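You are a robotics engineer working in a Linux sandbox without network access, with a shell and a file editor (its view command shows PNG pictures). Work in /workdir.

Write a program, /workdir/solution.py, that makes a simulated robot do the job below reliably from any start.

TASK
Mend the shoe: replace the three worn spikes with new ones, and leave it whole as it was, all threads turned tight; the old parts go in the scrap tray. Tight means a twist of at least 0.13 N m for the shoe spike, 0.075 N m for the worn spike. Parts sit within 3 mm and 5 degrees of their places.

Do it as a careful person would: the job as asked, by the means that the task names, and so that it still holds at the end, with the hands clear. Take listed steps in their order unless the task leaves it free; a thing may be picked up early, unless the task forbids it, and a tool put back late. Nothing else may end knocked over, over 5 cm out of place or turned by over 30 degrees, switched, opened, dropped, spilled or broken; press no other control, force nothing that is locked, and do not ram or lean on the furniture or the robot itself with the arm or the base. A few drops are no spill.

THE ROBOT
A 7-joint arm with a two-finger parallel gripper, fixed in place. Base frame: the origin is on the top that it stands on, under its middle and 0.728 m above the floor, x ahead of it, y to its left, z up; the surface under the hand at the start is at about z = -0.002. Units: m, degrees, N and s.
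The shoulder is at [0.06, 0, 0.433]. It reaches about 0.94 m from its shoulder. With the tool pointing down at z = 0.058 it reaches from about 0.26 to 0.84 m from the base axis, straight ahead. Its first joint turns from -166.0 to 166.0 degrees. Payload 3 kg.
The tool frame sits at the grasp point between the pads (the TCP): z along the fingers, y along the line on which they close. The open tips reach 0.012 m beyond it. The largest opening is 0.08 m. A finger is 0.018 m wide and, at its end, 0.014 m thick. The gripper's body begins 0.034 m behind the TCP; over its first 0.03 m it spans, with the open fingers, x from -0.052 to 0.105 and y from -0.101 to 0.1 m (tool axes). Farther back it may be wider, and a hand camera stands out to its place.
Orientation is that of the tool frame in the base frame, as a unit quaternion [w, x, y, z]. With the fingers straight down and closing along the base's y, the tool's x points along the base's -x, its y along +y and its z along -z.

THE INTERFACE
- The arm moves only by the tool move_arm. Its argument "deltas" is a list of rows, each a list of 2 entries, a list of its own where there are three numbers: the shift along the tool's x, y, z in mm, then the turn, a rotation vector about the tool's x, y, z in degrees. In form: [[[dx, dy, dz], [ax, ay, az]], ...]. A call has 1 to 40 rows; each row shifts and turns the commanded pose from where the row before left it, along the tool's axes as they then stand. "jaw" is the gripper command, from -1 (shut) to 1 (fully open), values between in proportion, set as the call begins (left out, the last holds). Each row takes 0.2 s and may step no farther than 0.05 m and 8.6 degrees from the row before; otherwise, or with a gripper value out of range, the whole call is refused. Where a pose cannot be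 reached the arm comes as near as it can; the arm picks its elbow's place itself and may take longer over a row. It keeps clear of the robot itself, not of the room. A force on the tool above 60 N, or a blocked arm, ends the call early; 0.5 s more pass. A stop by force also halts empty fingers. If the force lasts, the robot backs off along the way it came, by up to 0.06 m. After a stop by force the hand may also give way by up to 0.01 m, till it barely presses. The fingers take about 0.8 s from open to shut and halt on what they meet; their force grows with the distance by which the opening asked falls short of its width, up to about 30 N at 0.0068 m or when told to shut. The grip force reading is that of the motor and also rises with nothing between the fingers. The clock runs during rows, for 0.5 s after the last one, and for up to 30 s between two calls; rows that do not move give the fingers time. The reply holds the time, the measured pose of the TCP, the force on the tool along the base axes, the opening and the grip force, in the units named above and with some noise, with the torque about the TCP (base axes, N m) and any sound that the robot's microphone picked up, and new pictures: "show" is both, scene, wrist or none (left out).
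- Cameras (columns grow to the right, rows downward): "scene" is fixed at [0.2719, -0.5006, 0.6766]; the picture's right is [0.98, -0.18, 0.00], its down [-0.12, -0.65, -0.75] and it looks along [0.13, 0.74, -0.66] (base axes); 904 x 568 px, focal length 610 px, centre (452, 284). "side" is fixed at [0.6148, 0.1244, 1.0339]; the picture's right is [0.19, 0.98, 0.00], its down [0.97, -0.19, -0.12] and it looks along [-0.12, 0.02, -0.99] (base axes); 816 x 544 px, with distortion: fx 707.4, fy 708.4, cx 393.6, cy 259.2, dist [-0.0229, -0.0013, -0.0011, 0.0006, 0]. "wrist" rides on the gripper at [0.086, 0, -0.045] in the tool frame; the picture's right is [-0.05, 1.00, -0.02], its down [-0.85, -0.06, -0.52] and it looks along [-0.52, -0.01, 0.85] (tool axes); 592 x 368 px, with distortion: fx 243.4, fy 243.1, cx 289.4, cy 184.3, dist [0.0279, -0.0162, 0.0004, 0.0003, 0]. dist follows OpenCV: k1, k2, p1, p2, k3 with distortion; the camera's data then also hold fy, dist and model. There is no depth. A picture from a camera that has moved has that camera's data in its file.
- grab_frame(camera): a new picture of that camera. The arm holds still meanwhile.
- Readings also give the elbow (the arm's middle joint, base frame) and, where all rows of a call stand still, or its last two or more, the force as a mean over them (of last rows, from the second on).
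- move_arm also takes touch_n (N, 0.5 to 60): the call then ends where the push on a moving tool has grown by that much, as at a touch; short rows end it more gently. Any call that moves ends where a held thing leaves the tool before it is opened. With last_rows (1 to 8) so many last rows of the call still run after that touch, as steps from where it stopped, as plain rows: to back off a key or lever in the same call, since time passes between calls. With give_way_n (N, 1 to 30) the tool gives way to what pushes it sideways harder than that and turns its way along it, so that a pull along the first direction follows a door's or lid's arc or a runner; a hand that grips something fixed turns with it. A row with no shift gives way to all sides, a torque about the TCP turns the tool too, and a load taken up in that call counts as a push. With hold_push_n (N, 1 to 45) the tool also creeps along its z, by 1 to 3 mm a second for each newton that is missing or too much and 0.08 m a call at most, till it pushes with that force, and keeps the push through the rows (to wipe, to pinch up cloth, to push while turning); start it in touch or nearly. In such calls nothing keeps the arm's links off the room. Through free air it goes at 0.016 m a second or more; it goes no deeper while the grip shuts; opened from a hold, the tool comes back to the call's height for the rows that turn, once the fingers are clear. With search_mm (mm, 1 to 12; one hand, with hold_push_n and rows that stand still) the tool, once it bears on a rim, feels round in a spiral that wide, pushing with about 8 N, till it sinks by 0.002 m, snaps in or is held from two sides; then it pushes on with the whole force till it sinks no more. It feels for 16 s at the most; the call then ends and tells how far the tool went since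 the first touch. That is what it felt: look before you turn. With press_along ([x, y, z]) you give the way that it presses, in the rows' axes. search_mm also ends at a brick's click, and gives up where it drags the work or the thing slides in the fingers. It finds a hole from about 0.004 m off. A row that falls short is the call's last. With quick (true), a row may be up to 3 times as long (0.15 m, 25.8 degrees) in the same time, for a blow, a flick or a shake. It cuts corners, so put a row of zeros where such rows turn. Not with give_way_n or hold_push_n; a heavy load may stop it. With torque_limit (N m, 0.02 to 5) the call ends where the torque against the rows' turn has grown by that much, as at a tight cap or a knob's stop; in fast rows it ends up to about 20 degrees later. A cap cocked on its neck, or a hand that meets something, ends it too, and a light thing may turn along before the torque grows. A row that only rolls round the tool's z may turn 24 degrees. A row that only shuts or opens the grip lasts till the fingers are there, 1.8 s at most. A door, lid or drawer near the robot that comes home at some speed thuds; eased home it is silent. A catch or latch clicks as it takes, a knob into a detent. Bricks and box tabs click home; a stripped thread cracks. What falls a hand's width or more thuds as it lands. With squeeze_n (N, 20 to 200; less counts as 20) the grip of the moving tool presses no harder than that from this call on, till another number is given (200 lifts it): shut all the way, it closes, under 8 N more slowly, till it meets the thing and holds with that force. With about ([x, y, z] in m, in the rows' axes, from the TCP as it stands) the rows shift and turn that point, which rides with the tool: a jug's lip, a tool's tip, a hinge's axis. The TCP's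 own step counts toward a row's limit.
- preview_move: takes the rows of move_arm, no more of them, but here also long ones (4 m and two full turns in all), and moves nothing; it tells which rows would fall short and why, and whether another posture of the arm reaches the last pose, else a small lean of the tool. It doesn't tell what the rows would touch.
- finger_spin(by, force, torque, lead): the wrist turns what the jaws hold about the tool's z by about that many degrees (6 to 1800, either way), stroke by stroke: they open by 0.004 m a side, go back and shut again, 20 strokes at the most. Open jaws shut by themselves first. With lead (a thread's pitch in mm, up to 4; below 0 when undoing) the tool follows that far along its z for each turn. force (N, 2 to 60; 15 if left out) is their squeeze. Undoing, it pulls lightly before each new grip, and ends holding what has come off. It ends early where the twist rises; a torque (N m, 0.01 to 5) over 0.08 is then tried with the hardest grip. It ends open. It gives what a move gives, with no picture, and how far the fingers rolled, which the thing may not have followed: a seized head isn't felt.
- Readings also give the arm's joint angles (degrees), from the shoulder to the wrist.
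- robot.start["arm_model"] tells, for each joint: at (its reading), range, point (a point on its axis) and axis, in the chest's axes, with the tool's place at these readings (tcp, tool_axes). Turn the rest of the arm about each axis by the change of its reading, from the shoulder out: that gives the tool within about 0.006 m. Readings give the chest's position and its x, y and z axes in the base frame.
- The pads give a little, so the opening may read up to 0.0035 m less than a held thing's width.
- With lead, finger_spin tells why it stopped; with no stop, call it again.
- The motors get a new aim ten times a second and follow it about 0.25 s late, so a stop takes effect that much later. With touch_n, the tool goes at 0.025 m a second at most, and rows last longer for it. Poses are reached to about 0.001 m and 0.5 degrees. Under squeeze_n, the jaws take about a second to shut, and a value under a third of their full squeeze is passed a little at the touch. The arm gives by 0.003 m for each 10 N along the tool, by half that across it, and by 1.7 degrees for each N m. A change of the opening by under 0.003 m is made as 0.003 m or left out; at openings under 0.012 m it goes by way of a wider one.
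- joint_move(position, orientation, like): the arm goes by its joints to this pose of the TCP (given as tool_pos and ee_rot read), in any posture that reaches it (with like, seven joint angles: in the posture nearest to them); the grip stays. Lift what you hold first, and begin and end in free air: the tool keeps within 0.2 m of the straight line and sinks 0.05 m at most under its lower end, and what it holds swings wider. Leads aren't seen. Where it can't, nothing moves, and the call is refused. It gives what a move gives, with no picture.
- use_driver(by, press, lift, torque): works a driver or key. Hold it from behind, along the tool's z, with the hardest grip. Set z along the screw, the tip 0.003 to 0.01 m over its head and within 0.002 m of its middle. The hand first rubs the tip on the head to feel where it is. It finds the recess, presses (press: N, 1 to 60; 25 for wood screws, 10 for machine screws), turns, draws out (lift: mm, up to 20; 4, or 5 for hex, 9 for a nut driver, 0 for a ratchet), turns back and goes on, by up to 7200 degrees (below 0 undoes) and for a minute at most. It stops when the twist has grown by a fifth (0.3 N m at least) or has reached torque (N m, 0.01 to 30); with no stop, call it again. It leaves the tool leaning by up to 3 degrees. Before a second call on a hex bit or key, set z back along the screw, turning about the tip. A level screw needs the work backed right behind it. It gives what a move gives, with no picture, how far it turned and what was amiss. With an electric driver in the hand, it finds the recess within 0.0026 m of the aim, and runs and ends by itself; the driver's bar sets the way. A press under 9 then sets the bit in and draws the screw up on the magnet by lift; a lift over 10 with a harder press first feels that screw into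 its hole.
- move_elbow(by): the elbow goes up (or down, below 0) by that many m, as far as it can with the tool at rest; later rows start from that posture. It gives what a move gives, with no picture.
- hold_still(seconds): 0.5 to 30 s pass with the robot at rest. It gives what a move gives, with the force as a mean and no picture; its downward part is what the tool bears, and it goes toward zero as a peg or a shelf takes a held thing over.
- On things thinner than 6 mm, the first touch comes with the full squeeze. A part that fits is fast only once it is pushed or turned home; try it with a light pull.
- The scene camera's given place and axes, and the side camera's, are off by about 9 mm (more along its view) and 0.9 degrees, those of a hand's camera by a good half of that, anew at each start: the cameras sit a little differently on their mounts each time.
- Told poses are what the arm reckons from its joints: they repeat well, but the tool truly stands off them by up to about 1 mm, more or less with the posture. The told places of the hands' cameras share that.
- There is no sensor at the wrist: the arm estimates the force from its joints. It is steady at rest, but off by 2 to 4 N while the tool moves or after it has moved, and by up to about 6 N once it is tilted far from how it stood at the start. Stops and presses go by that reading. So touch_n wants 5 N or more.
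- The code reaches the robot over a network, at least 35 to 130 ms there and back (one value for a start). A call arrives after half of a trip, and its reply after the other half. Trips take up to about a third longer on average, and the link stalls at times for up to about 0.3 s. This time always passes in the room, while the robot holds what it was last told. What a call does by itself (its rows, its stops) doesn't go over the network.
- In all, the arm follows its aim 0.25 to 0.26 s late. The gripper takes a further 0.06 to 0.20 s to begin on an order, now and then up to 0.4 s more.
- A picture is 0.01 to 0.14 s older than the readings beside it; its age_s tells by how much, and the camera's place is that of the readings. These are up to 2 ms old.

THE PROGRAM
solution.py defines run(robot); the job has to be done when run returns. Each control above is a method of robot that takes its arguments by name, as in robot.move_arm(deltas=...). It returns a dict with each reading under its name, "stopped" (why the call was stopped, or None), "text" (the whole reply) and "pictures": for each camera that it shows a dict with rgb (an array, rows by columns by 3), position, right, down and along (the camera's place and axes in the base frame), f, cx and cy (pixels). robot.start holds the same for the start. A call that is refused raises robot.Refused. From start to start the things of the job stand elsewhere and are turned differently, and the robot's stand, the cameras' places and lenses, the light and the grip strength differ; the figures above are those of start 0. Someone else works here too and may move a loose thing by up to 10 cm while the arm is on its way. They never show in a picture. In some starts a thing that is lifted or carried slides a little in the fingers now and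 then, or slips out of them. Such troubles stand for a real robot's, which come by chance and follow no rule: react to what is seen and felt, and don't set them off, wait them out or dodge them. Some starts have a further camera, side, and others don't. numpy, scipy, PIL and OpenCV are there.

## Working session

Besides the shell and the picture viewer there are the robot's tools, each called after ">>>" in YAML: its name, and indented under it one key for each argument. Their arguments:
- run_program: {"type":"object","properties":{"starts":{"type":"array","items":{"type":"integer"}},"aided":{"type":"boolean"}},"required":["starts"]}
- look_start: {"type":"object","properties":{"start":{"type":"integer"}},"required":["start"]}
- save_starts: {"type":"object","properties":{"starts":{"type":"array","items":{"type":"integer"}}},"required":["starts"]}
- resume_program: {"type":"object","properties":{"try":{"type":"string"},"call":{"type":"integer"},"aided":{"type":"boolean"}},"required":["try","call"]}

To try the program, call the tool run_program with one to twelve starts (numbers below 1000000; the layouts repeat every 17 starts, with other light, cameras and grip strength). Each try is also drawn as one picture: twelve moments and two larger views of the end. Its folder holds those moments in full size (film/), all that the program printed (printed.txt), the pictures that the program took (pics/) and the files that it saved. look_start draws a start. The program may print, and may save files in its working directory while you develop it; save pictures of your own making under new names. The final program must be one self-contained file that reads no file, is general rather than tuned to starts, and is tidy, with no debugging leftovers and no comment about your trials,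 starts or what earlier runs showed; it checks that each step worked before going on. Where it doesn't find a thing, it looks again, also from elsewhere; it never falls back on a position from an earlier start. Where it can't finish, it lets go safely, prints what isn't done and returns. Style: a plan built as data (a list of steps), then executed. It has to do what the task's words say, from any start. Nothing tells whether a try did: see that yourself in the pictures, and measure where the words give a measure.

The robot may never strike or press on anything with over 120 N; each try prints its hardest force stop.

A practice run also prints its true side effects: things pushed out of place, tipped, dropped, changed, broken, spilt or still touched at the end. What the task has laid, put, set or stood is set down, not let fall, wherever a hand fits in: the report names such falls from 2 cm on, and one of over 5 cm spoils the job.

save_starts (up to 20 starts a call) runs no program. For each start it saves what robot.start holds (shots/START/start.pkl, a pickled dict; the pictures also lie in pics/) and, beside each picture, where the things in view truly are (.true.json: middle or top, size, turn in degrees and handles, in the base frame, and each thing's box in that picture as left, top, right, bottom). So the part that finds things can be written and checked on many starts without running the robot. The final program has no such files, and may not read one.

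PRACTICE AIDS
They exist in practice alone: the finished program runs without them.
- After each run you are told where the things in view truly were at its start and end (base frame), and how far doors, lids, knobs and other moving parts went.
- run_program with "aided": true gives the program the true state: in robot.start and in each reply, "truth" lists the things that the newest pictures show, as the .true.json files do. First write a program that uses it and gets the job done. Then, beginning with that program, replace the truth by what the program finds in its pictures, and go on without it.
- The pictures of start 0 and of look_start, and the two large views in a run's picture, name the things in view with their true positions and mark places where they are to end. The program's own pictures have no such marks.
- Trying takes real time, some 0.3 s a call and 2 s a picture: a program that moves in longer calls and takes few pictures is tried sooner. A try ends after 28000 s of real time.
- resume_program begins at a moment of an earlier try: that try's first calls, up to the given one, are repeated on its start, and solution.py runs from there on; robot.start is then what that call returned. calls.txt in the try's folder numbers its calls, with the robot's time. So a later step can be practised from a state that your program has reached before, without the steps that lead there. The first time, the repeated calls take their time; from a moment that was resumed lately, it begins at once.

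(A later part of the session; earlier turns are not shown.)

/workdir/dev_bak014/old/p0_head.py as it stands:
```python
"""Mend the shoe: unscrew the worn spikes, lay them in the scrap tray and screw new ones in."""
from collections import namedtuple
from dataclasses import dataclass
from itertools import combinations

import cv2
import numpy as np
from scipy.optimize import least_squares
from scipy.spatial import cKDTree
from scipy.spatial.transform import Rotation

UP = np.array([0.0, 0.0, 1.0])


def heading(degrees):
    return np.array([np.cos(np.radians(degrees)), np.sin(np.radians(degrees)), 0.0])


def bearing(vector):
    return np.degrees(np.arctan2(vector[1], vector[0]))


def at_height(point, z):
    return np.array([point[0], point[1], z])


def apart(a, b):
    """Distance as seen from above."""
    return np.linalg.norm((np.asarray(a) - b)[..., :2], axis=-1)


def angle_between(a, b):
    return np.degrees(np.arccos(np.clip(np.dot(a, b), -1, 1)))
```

View /workdir/view/m.png

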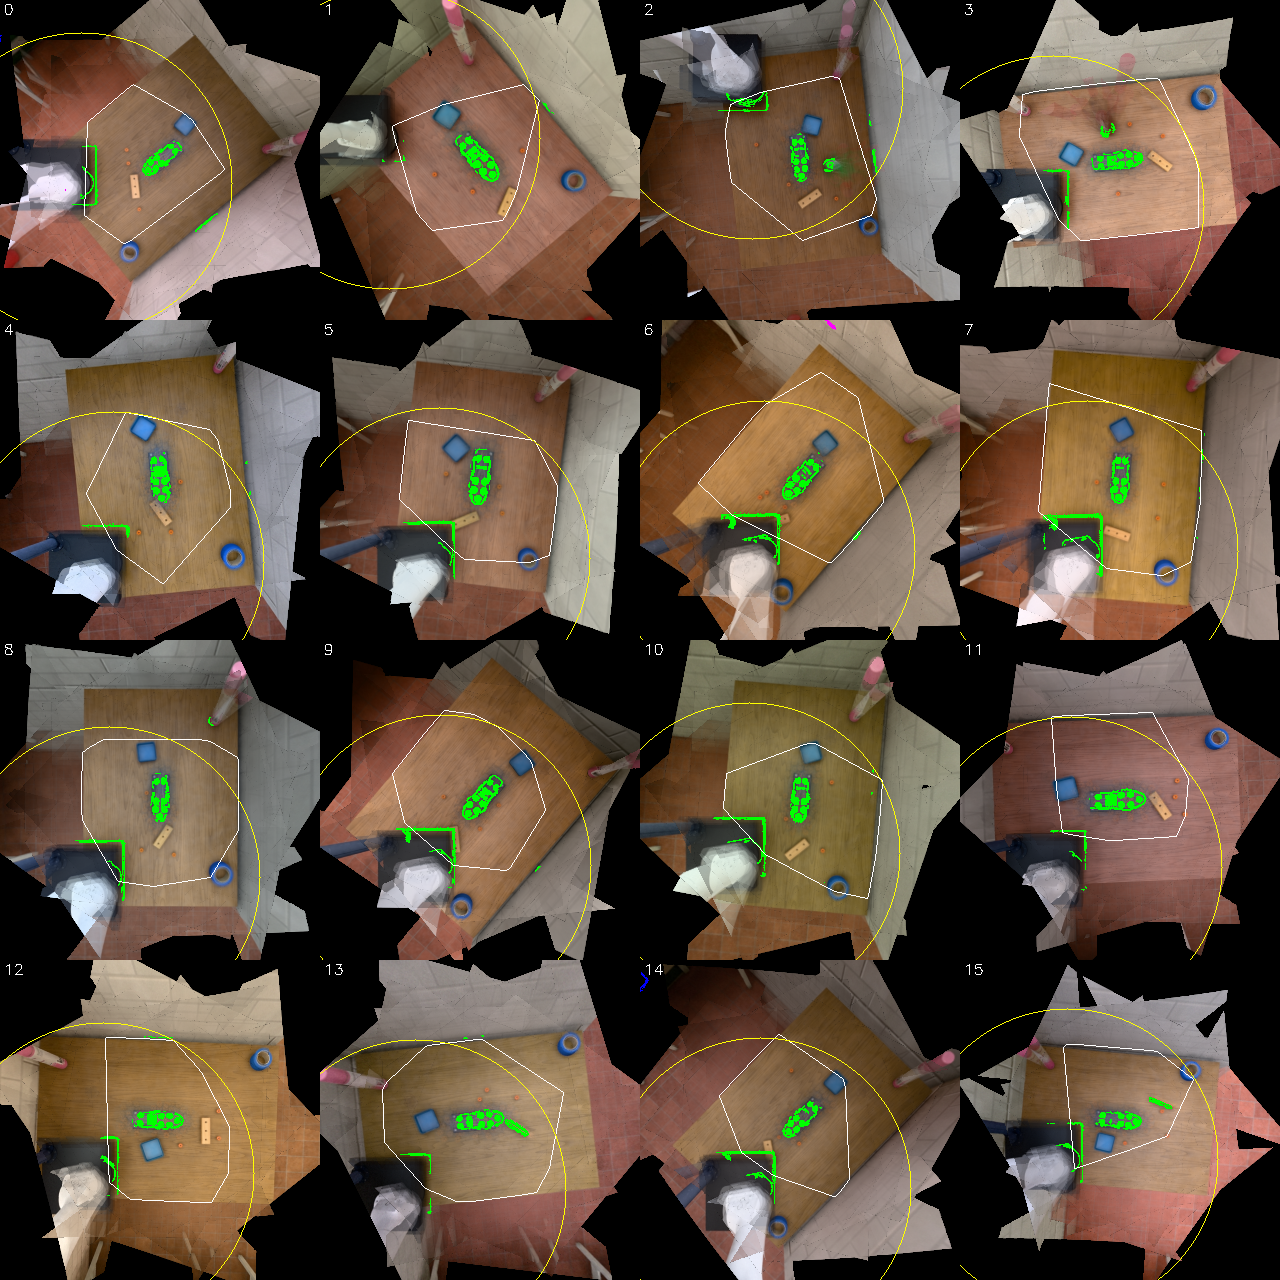

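```bash
cd /workdir/dev; wc -l p*.py; cat p0_head.py p1_vis.py
```

```text
   66 p0_head.py
  403 p1_vis.py
  112 p2_room.py
  413 p3_arm.py
  516 p4_job.py
 1510 total
"""Mend the shoe: unscrew the worn spikes, lay them in the scrap tray and screw new ones in.

Lengths are in metres and angles in degrees. A spike's place is the middle of its head.
"""
import heapq
from collections import namedtuple
from contextlib import suppress
from dataclasses import dataclass, replace
from functools import cached_property, partial
from itertools import chain, combinations, islice, product

import cv2
import numpy as np
from scipy.optimize import least_squares
from scipy.spatial import ConvexHull, cKDTree
from scipy.spatial.transform import Rotation

UP = np.array([0.0, 0.0, 1.0])
import pickle, time, traceback  # dev
np.set_printoptions(suppress=True, precision=4, linewidth=200)  # dev
DEV = dict(pics=[], file=None, clock=0)  # dev
def true(tag, p, axes=np.eye(3)):  # dev
    T = [t for t in DEV.get('truth') or [] if t['name'] in ('shoe spike', 'worn spike')]  # dev
    if T: t = min(T, key=lambda t: np.linalg.norm(t['centre'] - p)); log('TRUE', tag, t['name'], t['centre'], 'est-true', ((p - t['centre'] - 0.12 * t['size'][0] * UP) @ axes * 1000).round(1), 'tilt', t['tilt'], 'yaw', t['yaw'], t['size'][0])  # dev
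def log(*a): print('%6.1f %4.0f' % (DEV['clock'], time.process_time()), *a, file=DEV['file'], flush=True)  # dev


class Trouble(Exception):
    """A step did not work out."""


class Stuck(Trouble):
    """The arm met something or fell short of its place."""


class Slipped(Trouble):
    """The fingers lost what they held."""


def heading(degrees):
    return np.array([np.cos(np.radians(degrees)), np.sin(np.radians(degrees)), 0.0])


def bearing(vector):
    return np.degrees(np.arctan2(vector[1], vector[0]))


def at_height(point, z):
    return np.array([point[0], point[1], z])


def apart(a, b):
    """Distance as seen from above."""
    return np.linalg.norm((np.asarray(a) - b)[..., :2], axis=-1)


def angle_between(a, b):
    return np.degrees(np.arccos(np.clip(np.dot(a, b), -1, 1)))


def circle(radius, z=0.0, count=18):
    return np.array([radius * heading(360 * i / count) + z * UP for i in range(count)])


def corners(box):
    return np.array(list(product(*box)))
from p0_head import *  # part
# ---------------------------------------------------------------- pictures

USUAL_RADIUS = 0.0115
USUAL_SOLE_HEIGHT = 0.14
MOUNT_SPREAD = np.array([0.004, 0.004, 0.006, 0.008, 0.008, 0.008])


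class View:
    """An undistorted picture with the place and axes (right, down, along) of its camera."""

    def __init__(self, picture, mount=(0.0,) * 6, pose=None):
        self.pose = pose
        self.f = picture["f"]
        self.lens = np.array([[self.f, 0, picture["cx"]], [0, picture.get("fy", self.f), picture["cy"]], [0, 0, 1]])
        self.rgb = np.asarray(picture["rgb"], np.float32)
        self.usable = np.ones(self.rgb.shape[:2], np.uint8)
        if "dist" in picture:
            distortion = np.asarray(picture["dist"], float)
            self.rgb, self.usable = (cv2.undistort(image, self.lens, distortion) for image in (self.rgb, self.usable))
        self.size = self.rgb.shape[1::-1]
        self.told_place = np.asarray(picture["position"], float)
        self.told_turn = Rotation.from_matrix(np.column_stack([picture[k] for k in ("right", "down", "along")]))
        self.correct(mount)

    def correct(self, mount):
        """Apply the error of the camera's mount: a shift and a turn in its own axes."""
        self.place = self.told_place + self.told_turn.apply(mount[:3])
        self.axes = (self.told_turn * Rotation.from_rotvec(mount[3:])).as_matrix()

    def hide(self, body):
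        cv2.fillConvexPoly(self.usable, cv2.convexHull(self.pixel(body).astype(np.int32)), 0)

    def depth(self, points):
        return (points - self.place) @ self.axes[:, 2]

    def pixel(self, points):
        seen = (points - self.place) @ self.axes @ self.lens.T
        return seen[..., :2] / np.maximum(seen[..., 2:], 1e-4)

    def ray(self, pixels):
        pixels = np.asarray(pixels, float)
        rays = np.concatenate([pixels, np.ones_like(pixels[..., :1])], -1) @ np.linalg.inv(self.lens).T @ self.axes.T
        return rays / np.linalg.norm(rays, axis=-1, keepdims=True)

    def on_level(self, pixels, z):
        rays = self.ray(pixels)
        return self.place + rays * ((z - self.place[2]) / np.minimum(rays[..., 2], -1e-3))[..., None]

    def from_level(self, z):
        """The homography that takes (x, y) on a level plane to pixels."""
        return self.lens @ self.axes.T @ np.column_stack([[1, 0, 0], [0, 1, 0], z * UP - self.place])

    def nearest_in_line(self, point, expected):
        """Of all places that look the same as the point, the one nearest to the expected place."""
        ray = self.ray(self.pixel(point))
        return point + ray * (ray @ (expected - point))

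    def patch(self, pixel, half):
        return cv2.getRectSubPix(self.rgb, (2 * half + 1,) * 2, tuple(np.clip(pixel, 0, self.size).tolist()))

    def colours(self, points):
        """The colours seen at points in the room, and which of them are in plain view."""
        pixels = self.pixel(points)
        within = np.all((pixels >= 0) & (pixels < self.size), axis=1)
        return sample(self.rgb, pixels), within & (sample(self.usable, pixels) > 0)


def sample(image, pixels):
    batches = np.array_split(np.asarray(pixels, np.float32), 1 + len(pixels) // 30000)
    return np.concatenate([cv2.remap(image, batch[None], None, cv2.INTER_LINEAR, borderMode=cv2.BORDER_REPLICATE)[0]
                           for batch in batches])


def warmth(rgb):
    """High on orange and tan, near zero on grey, below zero on blue."""
    return (rgb[..., 0] - rgb[..., 2]) / (rgb[..., 0] + rgb[..., 2] + 25)


def orangeness(rgb):
    """High on bright orange alone."""
    red, green, blue = np.moveaxis(rgb, -1, 0)
    return (red - 0.8 * green - 0.2 * blue) / (red + green + 130)


def redness(rgb):
    """Sets orange off from wood, in light and shade alike."""
    return (rgb[..., 0] - rgb[..., 1]) / (rgb[..., 0] + rgb[..., 1] + 40)


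def outlines(image, level):
    """The outer borders of the patches that lie above a level, each with its area."""
    found, _ = cv2.findContours((image > level).astype(np.uint8), cv2.RETR_LIST, cv2.CHAIN_APPROX_NONE)
    areas = [-cv2.contourArea(outline, oriented=True) for outline in found]
    return [(outline[:, 0], area) for outline, area in zip(found, areas) if area >= 12]


# ---------------------------------------------------------------- spikes from afar

Blob = namedtuple("Blob", "view pixel radius inside around")


def blobs(view, image, levels, z, contrast):
    """Patches of a spike's size, were they at height z, in which the image exceeds its surroundings."""
    image = cv2.GaussianBlur(image, (0, 0), 0.7)
    round_about = circle(1.0, count=24)[:, :2]
    found = []
    for level in levels:
        for outline, area in outlines(image, level):
            middle, reach = cv2.minEnclosingCircle(outline)
            size = np.sqrt(area / np.pi) + 0.5
            if size < 0.68 * reach:
                continue
            inner, outer = middle + 0.7 * (outline - middle), middle + (1.15 * reach + 2) * round_about
            high, low = np.median(sample(image, inner)), np.median(sample(image, outer))
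            if high < low + contrast or outer.min() < -2 or np.any(outer.max(0) > np.add(view.size, 1)):
                continue
            if 0.6 < size * view.depth(view.on_level(middle, z)) / (view.f * USUAL_RADIUS) < 1.45:
                colours = (np.median(sample(view.rgb, pixels), 0) for pixels in (inner, outer))
                found.append((abs(level - (high + low) / 2), Blob(view, outline.mean(0), size, *colours)))
    kept = []
    for _, blob in sorted(found, key=lambda entry: entry[0]):
        if all(np.linalg.norm(blob.pixel - other.pixel) > other.radius for other in kept):
            kept.append(blob)
    return kept


def sole_blobs(view, z=USUAL_SOLE_HEIGHT):
    """Spikes of either colour against the grey sole."""
    return [blob for blob in blobs(view, warmth(view.rgb), np.arange(0.0, 0.45, 0.05), z, 0.17)
            if warmth(blob.around) < 0.14 and warmth(blob.inside) > 0.12]


def orange_blobs(view, z):
    return [blob for blob in blobs(view, orangeness(view.rgb), np.arange(0.08, 0.3, 0.015), z, 0.033)
            if orangeness(blob.inside) > 0.13]


def new_blobs(view, earlier, z):
    """Patches of a spike's size, were they at height z, that an earlier picture from the same place lacks."""
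    to_earlier = earlier.from_level(z) @ np.linalg.inv(view.from_level(z))
    before = cv2.warpPerspective(earlier.rgb, to_earlier, view.size, flags=cv2.INTER_LINEAR | cv2.WARP_INVERSE_MAP)
    ratio = cv2.GaussianBlur(np.log((view.rgb + 20) / (before + 20)), (0, 0), 1.5)
    change = np.linalg.norm(ratio - np.median(ratio, (0, 1)), axis=2) * view.usable

    def contrast(rgb, blob):
        return np.log(sample(rgb, blob.pixel + blob.radius * corners([np.linspace(-1.2, 1.2, 13)] * 2)) + 20).std(0).sum()

    return [blob for blob in blobs(view, change, np.geomspace(0.06, 1.0, 14), z, 0.07)
            if contrast(view.rgb, blob) > contrast(before, blob)]


def button(blob):
    """The pixel of the dark button in a spike's middle."""
    half = int(1.2 * blob.radius) + 2
    red = cv2.resize(blob.view.patch(blob.pixel, half)[..., 0], None, fx=5, fy=5, interpolation=cv2.INTER_CUBIC)
    width = 2 * int(2.2 * blob.radius) + 1
    dip = cv2.morphologyEx(red, cv2.MORPH_BLACKHAT, cv2.getStructuringElement(cv2.MORPH_ELLIPSE, (width, width)))
    offsets = (np.indices(dip.shape)[::-1].transpose(1, 2, 0) - 2) / 5 - half
    smooth = cv2.GaussianBlur(dip, (0, 0), 0.7 * blob.radius) * (np.linalg.norm(offsets, axis=2) < 0.45 * blob.radius)
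    middle = offsets.reshape(-1, 2)[smooth.argmax()]
    for _ in range(3):
        near = np.linalg.norm(offsets - middle, axis=2) < 0.4 * blob.radius
        weight = np.clip(dip[near] / max(dip[near].max(), 1e-6) - 0.35, 1e-9, 0.4)
        middle = weight @ offsets[near] / weight.sum()
    return blob.pixel + middle


@dataclass(eq=False)
class Spot:
    """A point in the room with the blobs that show it."""
    place: np.ndarray
    blobs: list

    @property
    def orangeness(self):
        return np.median([orangeness(blob.inside) for blob in self.blobs])

    @property
    def radius(self):
        return np.median([blob.radius * blob.view.depth(self.place) / blob.view.f for blob in self.blobs])

    def centred(self):
        """The place by the spike's button, which a partly hidden outline doesn't put off."""
        origins = np.array([blob.view.place for blob in self.blobs])
        rays = np.array([blob.view.ray(button(blob)) for blob in self.blobs])
        while len(rays) >= 3:
            place = crossing(origins, rays)
            misses = np.linalg.norm(np.cross(place - origins, rays), axis=1)
            if misses.max() < 0.001:
                return place
            origins, rays = (np.delete(rows, misses.argmax(), 0) for rows in (origins, rays))
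        return self.place


def crossing(origins, rays):
    """The point nearest to a bundle of rays; leading axes hold several bundles."""
    across = np.eye(3) - rays[..., :, None] * rays[..., None, :]
    return np.linalg.solve(across.sum(-3) + 1e-9 * np.eye(3), (across @ origins[..., None]).sum(-3))[..., 0]


def spots(seen, heights, tolerance, least):
    """The points within a range of heights on which the blobs of at least so many views agree, surest first."""
    numbers = np.unique([id(blob.view) for blob in seen], return_inverse=True)[1]
    pairs = [[i, j] for i, j in combinations(range(len(seen)), 2) if numbers[i] != numbers[j]]
    if not pairs:
        return []
    origins = np.array([blob.view.place for blob in seen])
    rays = np.array([blob.view.ray(blob.pixel) for blob in seen])
    points = crossing(origins[pairs], rays[pairs])
    gaps = np.linalg.norm(np.cross(points[:, None] - origins[pairs], rays[pairs]), axis=2).sum(1)
    points = points[(points[:, 2] > heights[0]) & (points[:, 2] < heights[1]) & (gaps < tolerance)]
    misses = np.linalg.norm(np.cross(points[:, None] - origins, rays), axis=2) / tolerance
    votes = np.where(misses < 1, 1 - 0.5 * misses, 0)
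    of_view = [np.flatnonzero(numbers == number) for number in np.unique(numbers)]
    found = []
    while len(points):
        best = votes[sum(votes[:, group].max(1) for group in of_view).argmax()]
        members = [group[best[group].argmax()] for group in of_view if best[group].any()]
        if len(members) < least:
            break
        spot = Spot(crossing(origins[members], rays[members]), [seen[i] for i in members])
        if all(apart(spot.place, other.place) > 1.5 * USUAL_RADIUS for other in found):
            found.append(spot)
        votes[:, members] = 0
    return found


def calibrate(marks, felt_height=None):
    """The wrist camera's mount error, from the buttons of spikes seen from many sides.

    The marks' places are refined along with it; felt_height is that of the first mark, where it is known by touch.
    """
    seen = {}
    for number, mark in enumerate(marks):
        for blob in mark.blobs:
            if blob.view.ray(blob.pixel)[2] < -0.7:
                seen.setdefault(blob.view, []).append([number, *button(blob)])
    seen = {view: np.array(rows) for view, rows in seen.items()}
    guess = np.concatenate([np.zeros(6)] + [mark.place for mark in marks])

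    def misses(unknowns):
        mount, places = unknowns[:6], unknowns[6:].reshape(-1, 3)
        errors = [0.3 * mount / MOUNT_SPREAD, unknowns - guess]
        if felt_height is not None:
            errors.append([(places[0, 2] - felt_height) / 0.0007])
        for view, rows in seen.items():
            view.correct(mount)
            off = (view.pixel(places[rows[:, 0].astype(int)]) - rows[:, 1:]).ravel()
            errors.append(off / (1 + 4 * off ** 2) ** 0.3)
        return np.concatenate(errors)

    best = least_squares(misses, guess, x_scale=0.001, max_nfev=25).x
    log('calibrate', len(marks), best[:6] * 1000, 'px', np.median(np.abs(misses(best))))  # dev
    for mark, place in zip(marks, best[6:].reshape(-1, 3)):
        mark.place = place
    return best[:6]


# ---------------------------------------------------------------- a new spike from close by

# The parts of a new spike in units of its radius, each with 1 where it is orange.
HEAD_TOP, STEM_END = 0.385, 0.865
STEM = np.vstack([circle(0.33, -STEM_END), circle(0.33, -0.43)]), 1
DISC = np.vstack([circle(1.0, -0.43), circle(1.0, -0.22), circle(0.8, -0.08)]), 1
LUG = [[r, side * half_width, z] for side in (-1, 1)
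       for r, half_width, z in ((0.49, 0.2, -0.15), (0.98, 0.2, -0.2), (0.84, 0.15, 0.42), (1.01, 0.15, 0.34))]
CROWN = [(Rotation.from_euler("z", a, degrees=True).apply(LUG), 1) for a in range(0, 360, 60)]
CROWN.append((np.vstack([circle(0.21, -0.1), circle(0.21, 0.15)]), 0))


class Match(namedtuple("Match", "likeness place axes")):
    @property
    def axis(self):
        return self.axes[:, 2]


def drawing(view, place, axes, radius, pixel, half):
    """Where a new spike would show orange in the patch round a pixel."""
    canvas = np.zeros((4 * (2 * half + 1),) * 2, np.uint8)
    eye = (view.place - place) @ axes
    crown = sorted(CROWN, key=lambda part: part[0].mean(0)[:2] @ eye[:2])
    for points, shade in [STEM, DISC, *crown] if eye[2] > 0 else [*crown, DISC, STEM]:
        drawn = 4 * (view.pixel(place + radius * points @ axes.T) - pixel + half) + 1.5
        cv2.fillConvexPoly(canvas, cv2.convexHull((16 * drawn).astype(np.int32)), 255 * shade, shift=4)
    small = cv2.resize(canvas, None, fx=0.25, fy=0.25, interpolation=cv2.INTER_AREA)
    return cv2.GaussianBlur(small.astype(np.float32) / 255, (0, 0), 0.8)


def match(view, guess, radius):
    """The place and axes of the new spike that the view shows near a guessed place."""
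    pixel, size = view.pixel(guess), view.f * radius / view.depth(guess)
    half, slack = int(1.45 * size), int(0.7 * size)
    red = redness(view.patch(pixel, half + slack))
    top = np.percentile(red, 93)
    red = np.clip(red, 0.4 * top, top)
    tries = []
    for tilt, spin in product(range(0, 181, 15), range(0, 60, 15)):
        for way in np.linspace(0, 360, 1 + int(21 * np.sin(np.radians(tilt))), endpoint=False):
            axes = Rotation.from_euler("ZYZ", [way, tilt, spin], degrees=True).as_matrix()
            scores = cv2.matchTemplate(red, drawing(view, guess, axes, radius, pixel, half), cv2.TM_CCOEFF_NORMED)
            _, score, _, corner = cv2.minMaxLoc(scores)
            place = view.place + view.ray(pixel + corner - slack) * np.linalg.norm(guess - view.place)
            tries.append(Match(score, place, axes))
    rough = heapq.nlargest(3, tries, key=lambda fit: fit.likeness)
    best = max((refine(view, fit.place, fit.axes, radius, half) for fit in rough), key=lambda fit: fit.likeness)
    # A spike has the same outline when mirrored in depth; only from the side of its lugs is the dark button seen.
    ray = view.ray(view.pixel(best.place))
    twin = refine(view, best.place, (best.axes - 2 * np.outer(ray, ray @ best.axes)) * [1, -1, 1], radius, half)
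    front, back = sorted([best, twin], key=lambda fit: fit.axis @ ray)
    middle, disc = (view.colours(front.place + radius * points @ front.axes.T)[0][:, 0]
                    for points in (circle(0.12, 0.1), circle(0.6, -0.1)))
    darkness = 0.65 - middle.min() / (np.median(disc) + 1)
    return front if front.likeness + 0.05 * darkness > back.likeness else back


def refine(view, place, axes, radius, half):
    """Shift and turn the drawn spike until it covers the orange in the picture."""
    pixel = view.pixel(place)
    ray = view.ray(pixel)

    def moved(step):
        return place + 0.0003 * (step[:3] + 4 * ray * (ray @ step[:3])), cv2.Rodrigues(0.04 * step[3:])[0] @ axes

    def drawn(step):
        return drawing(view, *moved(step), radius, pixel, half)

    red, cover = redness(view.patch(pixel, half)), drawn(np.zeros(6))
    high, low = np.median(red[cover > 0.7]), np.percentile(red[cover < 0.02], 80)
    if high < low + 0.02:
        return Match(0.0, place, axes)
    orange = cv2.GaussianBlur(np.clip(1.6 * (red - low) / (high - low) - 0.3, 0, 1), (0, 0), 0.7)
    for _ in range(10):
        slopes = np.column_stack([(drawn(step) - drawn(-step)).ravel() / 2 for step in np.eye(6)])
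        step = np.linalg.lstsq(slopes, (orange - cover).ravel().astype(float), rcond=0.01)[0]
        place, axes = moved(np.clip(step, -2, 2))
        cover = drawn(np.zeros(6))
    return Match(np.corrcoef(orange.ravel(), cover.ravel())[0, 1], place, axes)


# ---------------------------------------------------------------- the scrap tray

TRAY_RIM, TRAY_FLOOR = 0.023, 0.003
TRAY_GRID = 0.003


@dataclass(eq=False)
class Tray:
    """The blue square tray: its middle at table height, half its width, its turn and its warmth."""
    middle: np.ndarray
    half: float
    turn: float
    shade: float

    def points(self, local, height):
        return self.middle + np.asarray(local) @ [heading(self.turn), heading(self.turn + 90)] + height * UP

    def border(self, inset, height):
        ways = circle(1.0, count=80)[:, :2]
        return self.points((self.half - inset) * ways / np.linalg.norm(ways, 8, axis=1, keepdims=True), height)

    def is_blue(self, colours):
        return warmth(colours) < 0.3 * self.shade

    def stands_in(self, view):
        colours, shown = view.colours(self.border(0.009, TRAY_RIM / 2))
        return shown.sum() > 20 and self.is_blue(colours[shown]).mean() > 0.75

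    def contents(self, views):
        """A grid of points on what lies in the tray."""
        line = np.arange(0.009 - self.half, self.half - 0.009, TRAY_GRID)
        grid = self.points(list(product(line, line)), 0.011)
        votes = sum(shown * np.where(self.is_blue(colours), -1, 1)
                    for colours, shown in (view.colours(grid) for view in views))
        taken = (votes > 0).reshape(len(line), -1).astype(np.uint8)
        return grid[cv2.morphologyEx(taken, cv2.MORPH_OPEN, np.ones((3, 3)), borderValue=0).ravel() > 0]


def blue_squares(view, table):
    image = cv2.GaussianBlur(-warmth(view.rgb), (0, 0), 1.0)
    found = []
    for level in np.arange(0.05, 0.5, 0.05):
        for outline, area in outlines(image, level):
            if area < 400 or area < 0.8 * cv2.contourArea(cv2.convexHull(outline)):
                continue
            hull = cv2.convexHull(view.on_level(outline, table + 0.7 * TRAY_RIM)[:, :2].astype(np.float32))
            middle, sides, turn = cv2.minAreaRect(hull)
            if max(0.08, 0.82 * max(sides)) < min(sides) < 0.15 and cv2.contourArea(hull) > 0.89 * np.prod(sides):
                shade = -np.median(sample(image, 0.8 * outline + 0.2 * outline.mean(0)))
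                found.append(Tray(at_height(middle, table), min(sides) / 2, turn, shade))
    return found


def find_tray(views, table):
    """The blue square on which the views agree, or None."""
    squares = [square for view in views for square in blue_squares(view, table)]
    groups = [[other for other in squares if apart(square.middle, other.middle) < 0.015] for square in squares]
    group = max(groups, key=len, default=[])
    if len(group) < 2:
        return None
    middle, half, shade = (np.median([getattr(square, name) for square in group], 0)
                           for name in ("middle", "half", "shade"))
    return Tray(middle, half, bearing(sum(heading(4 * square.turn) for square in group)) / 4, shade)
```

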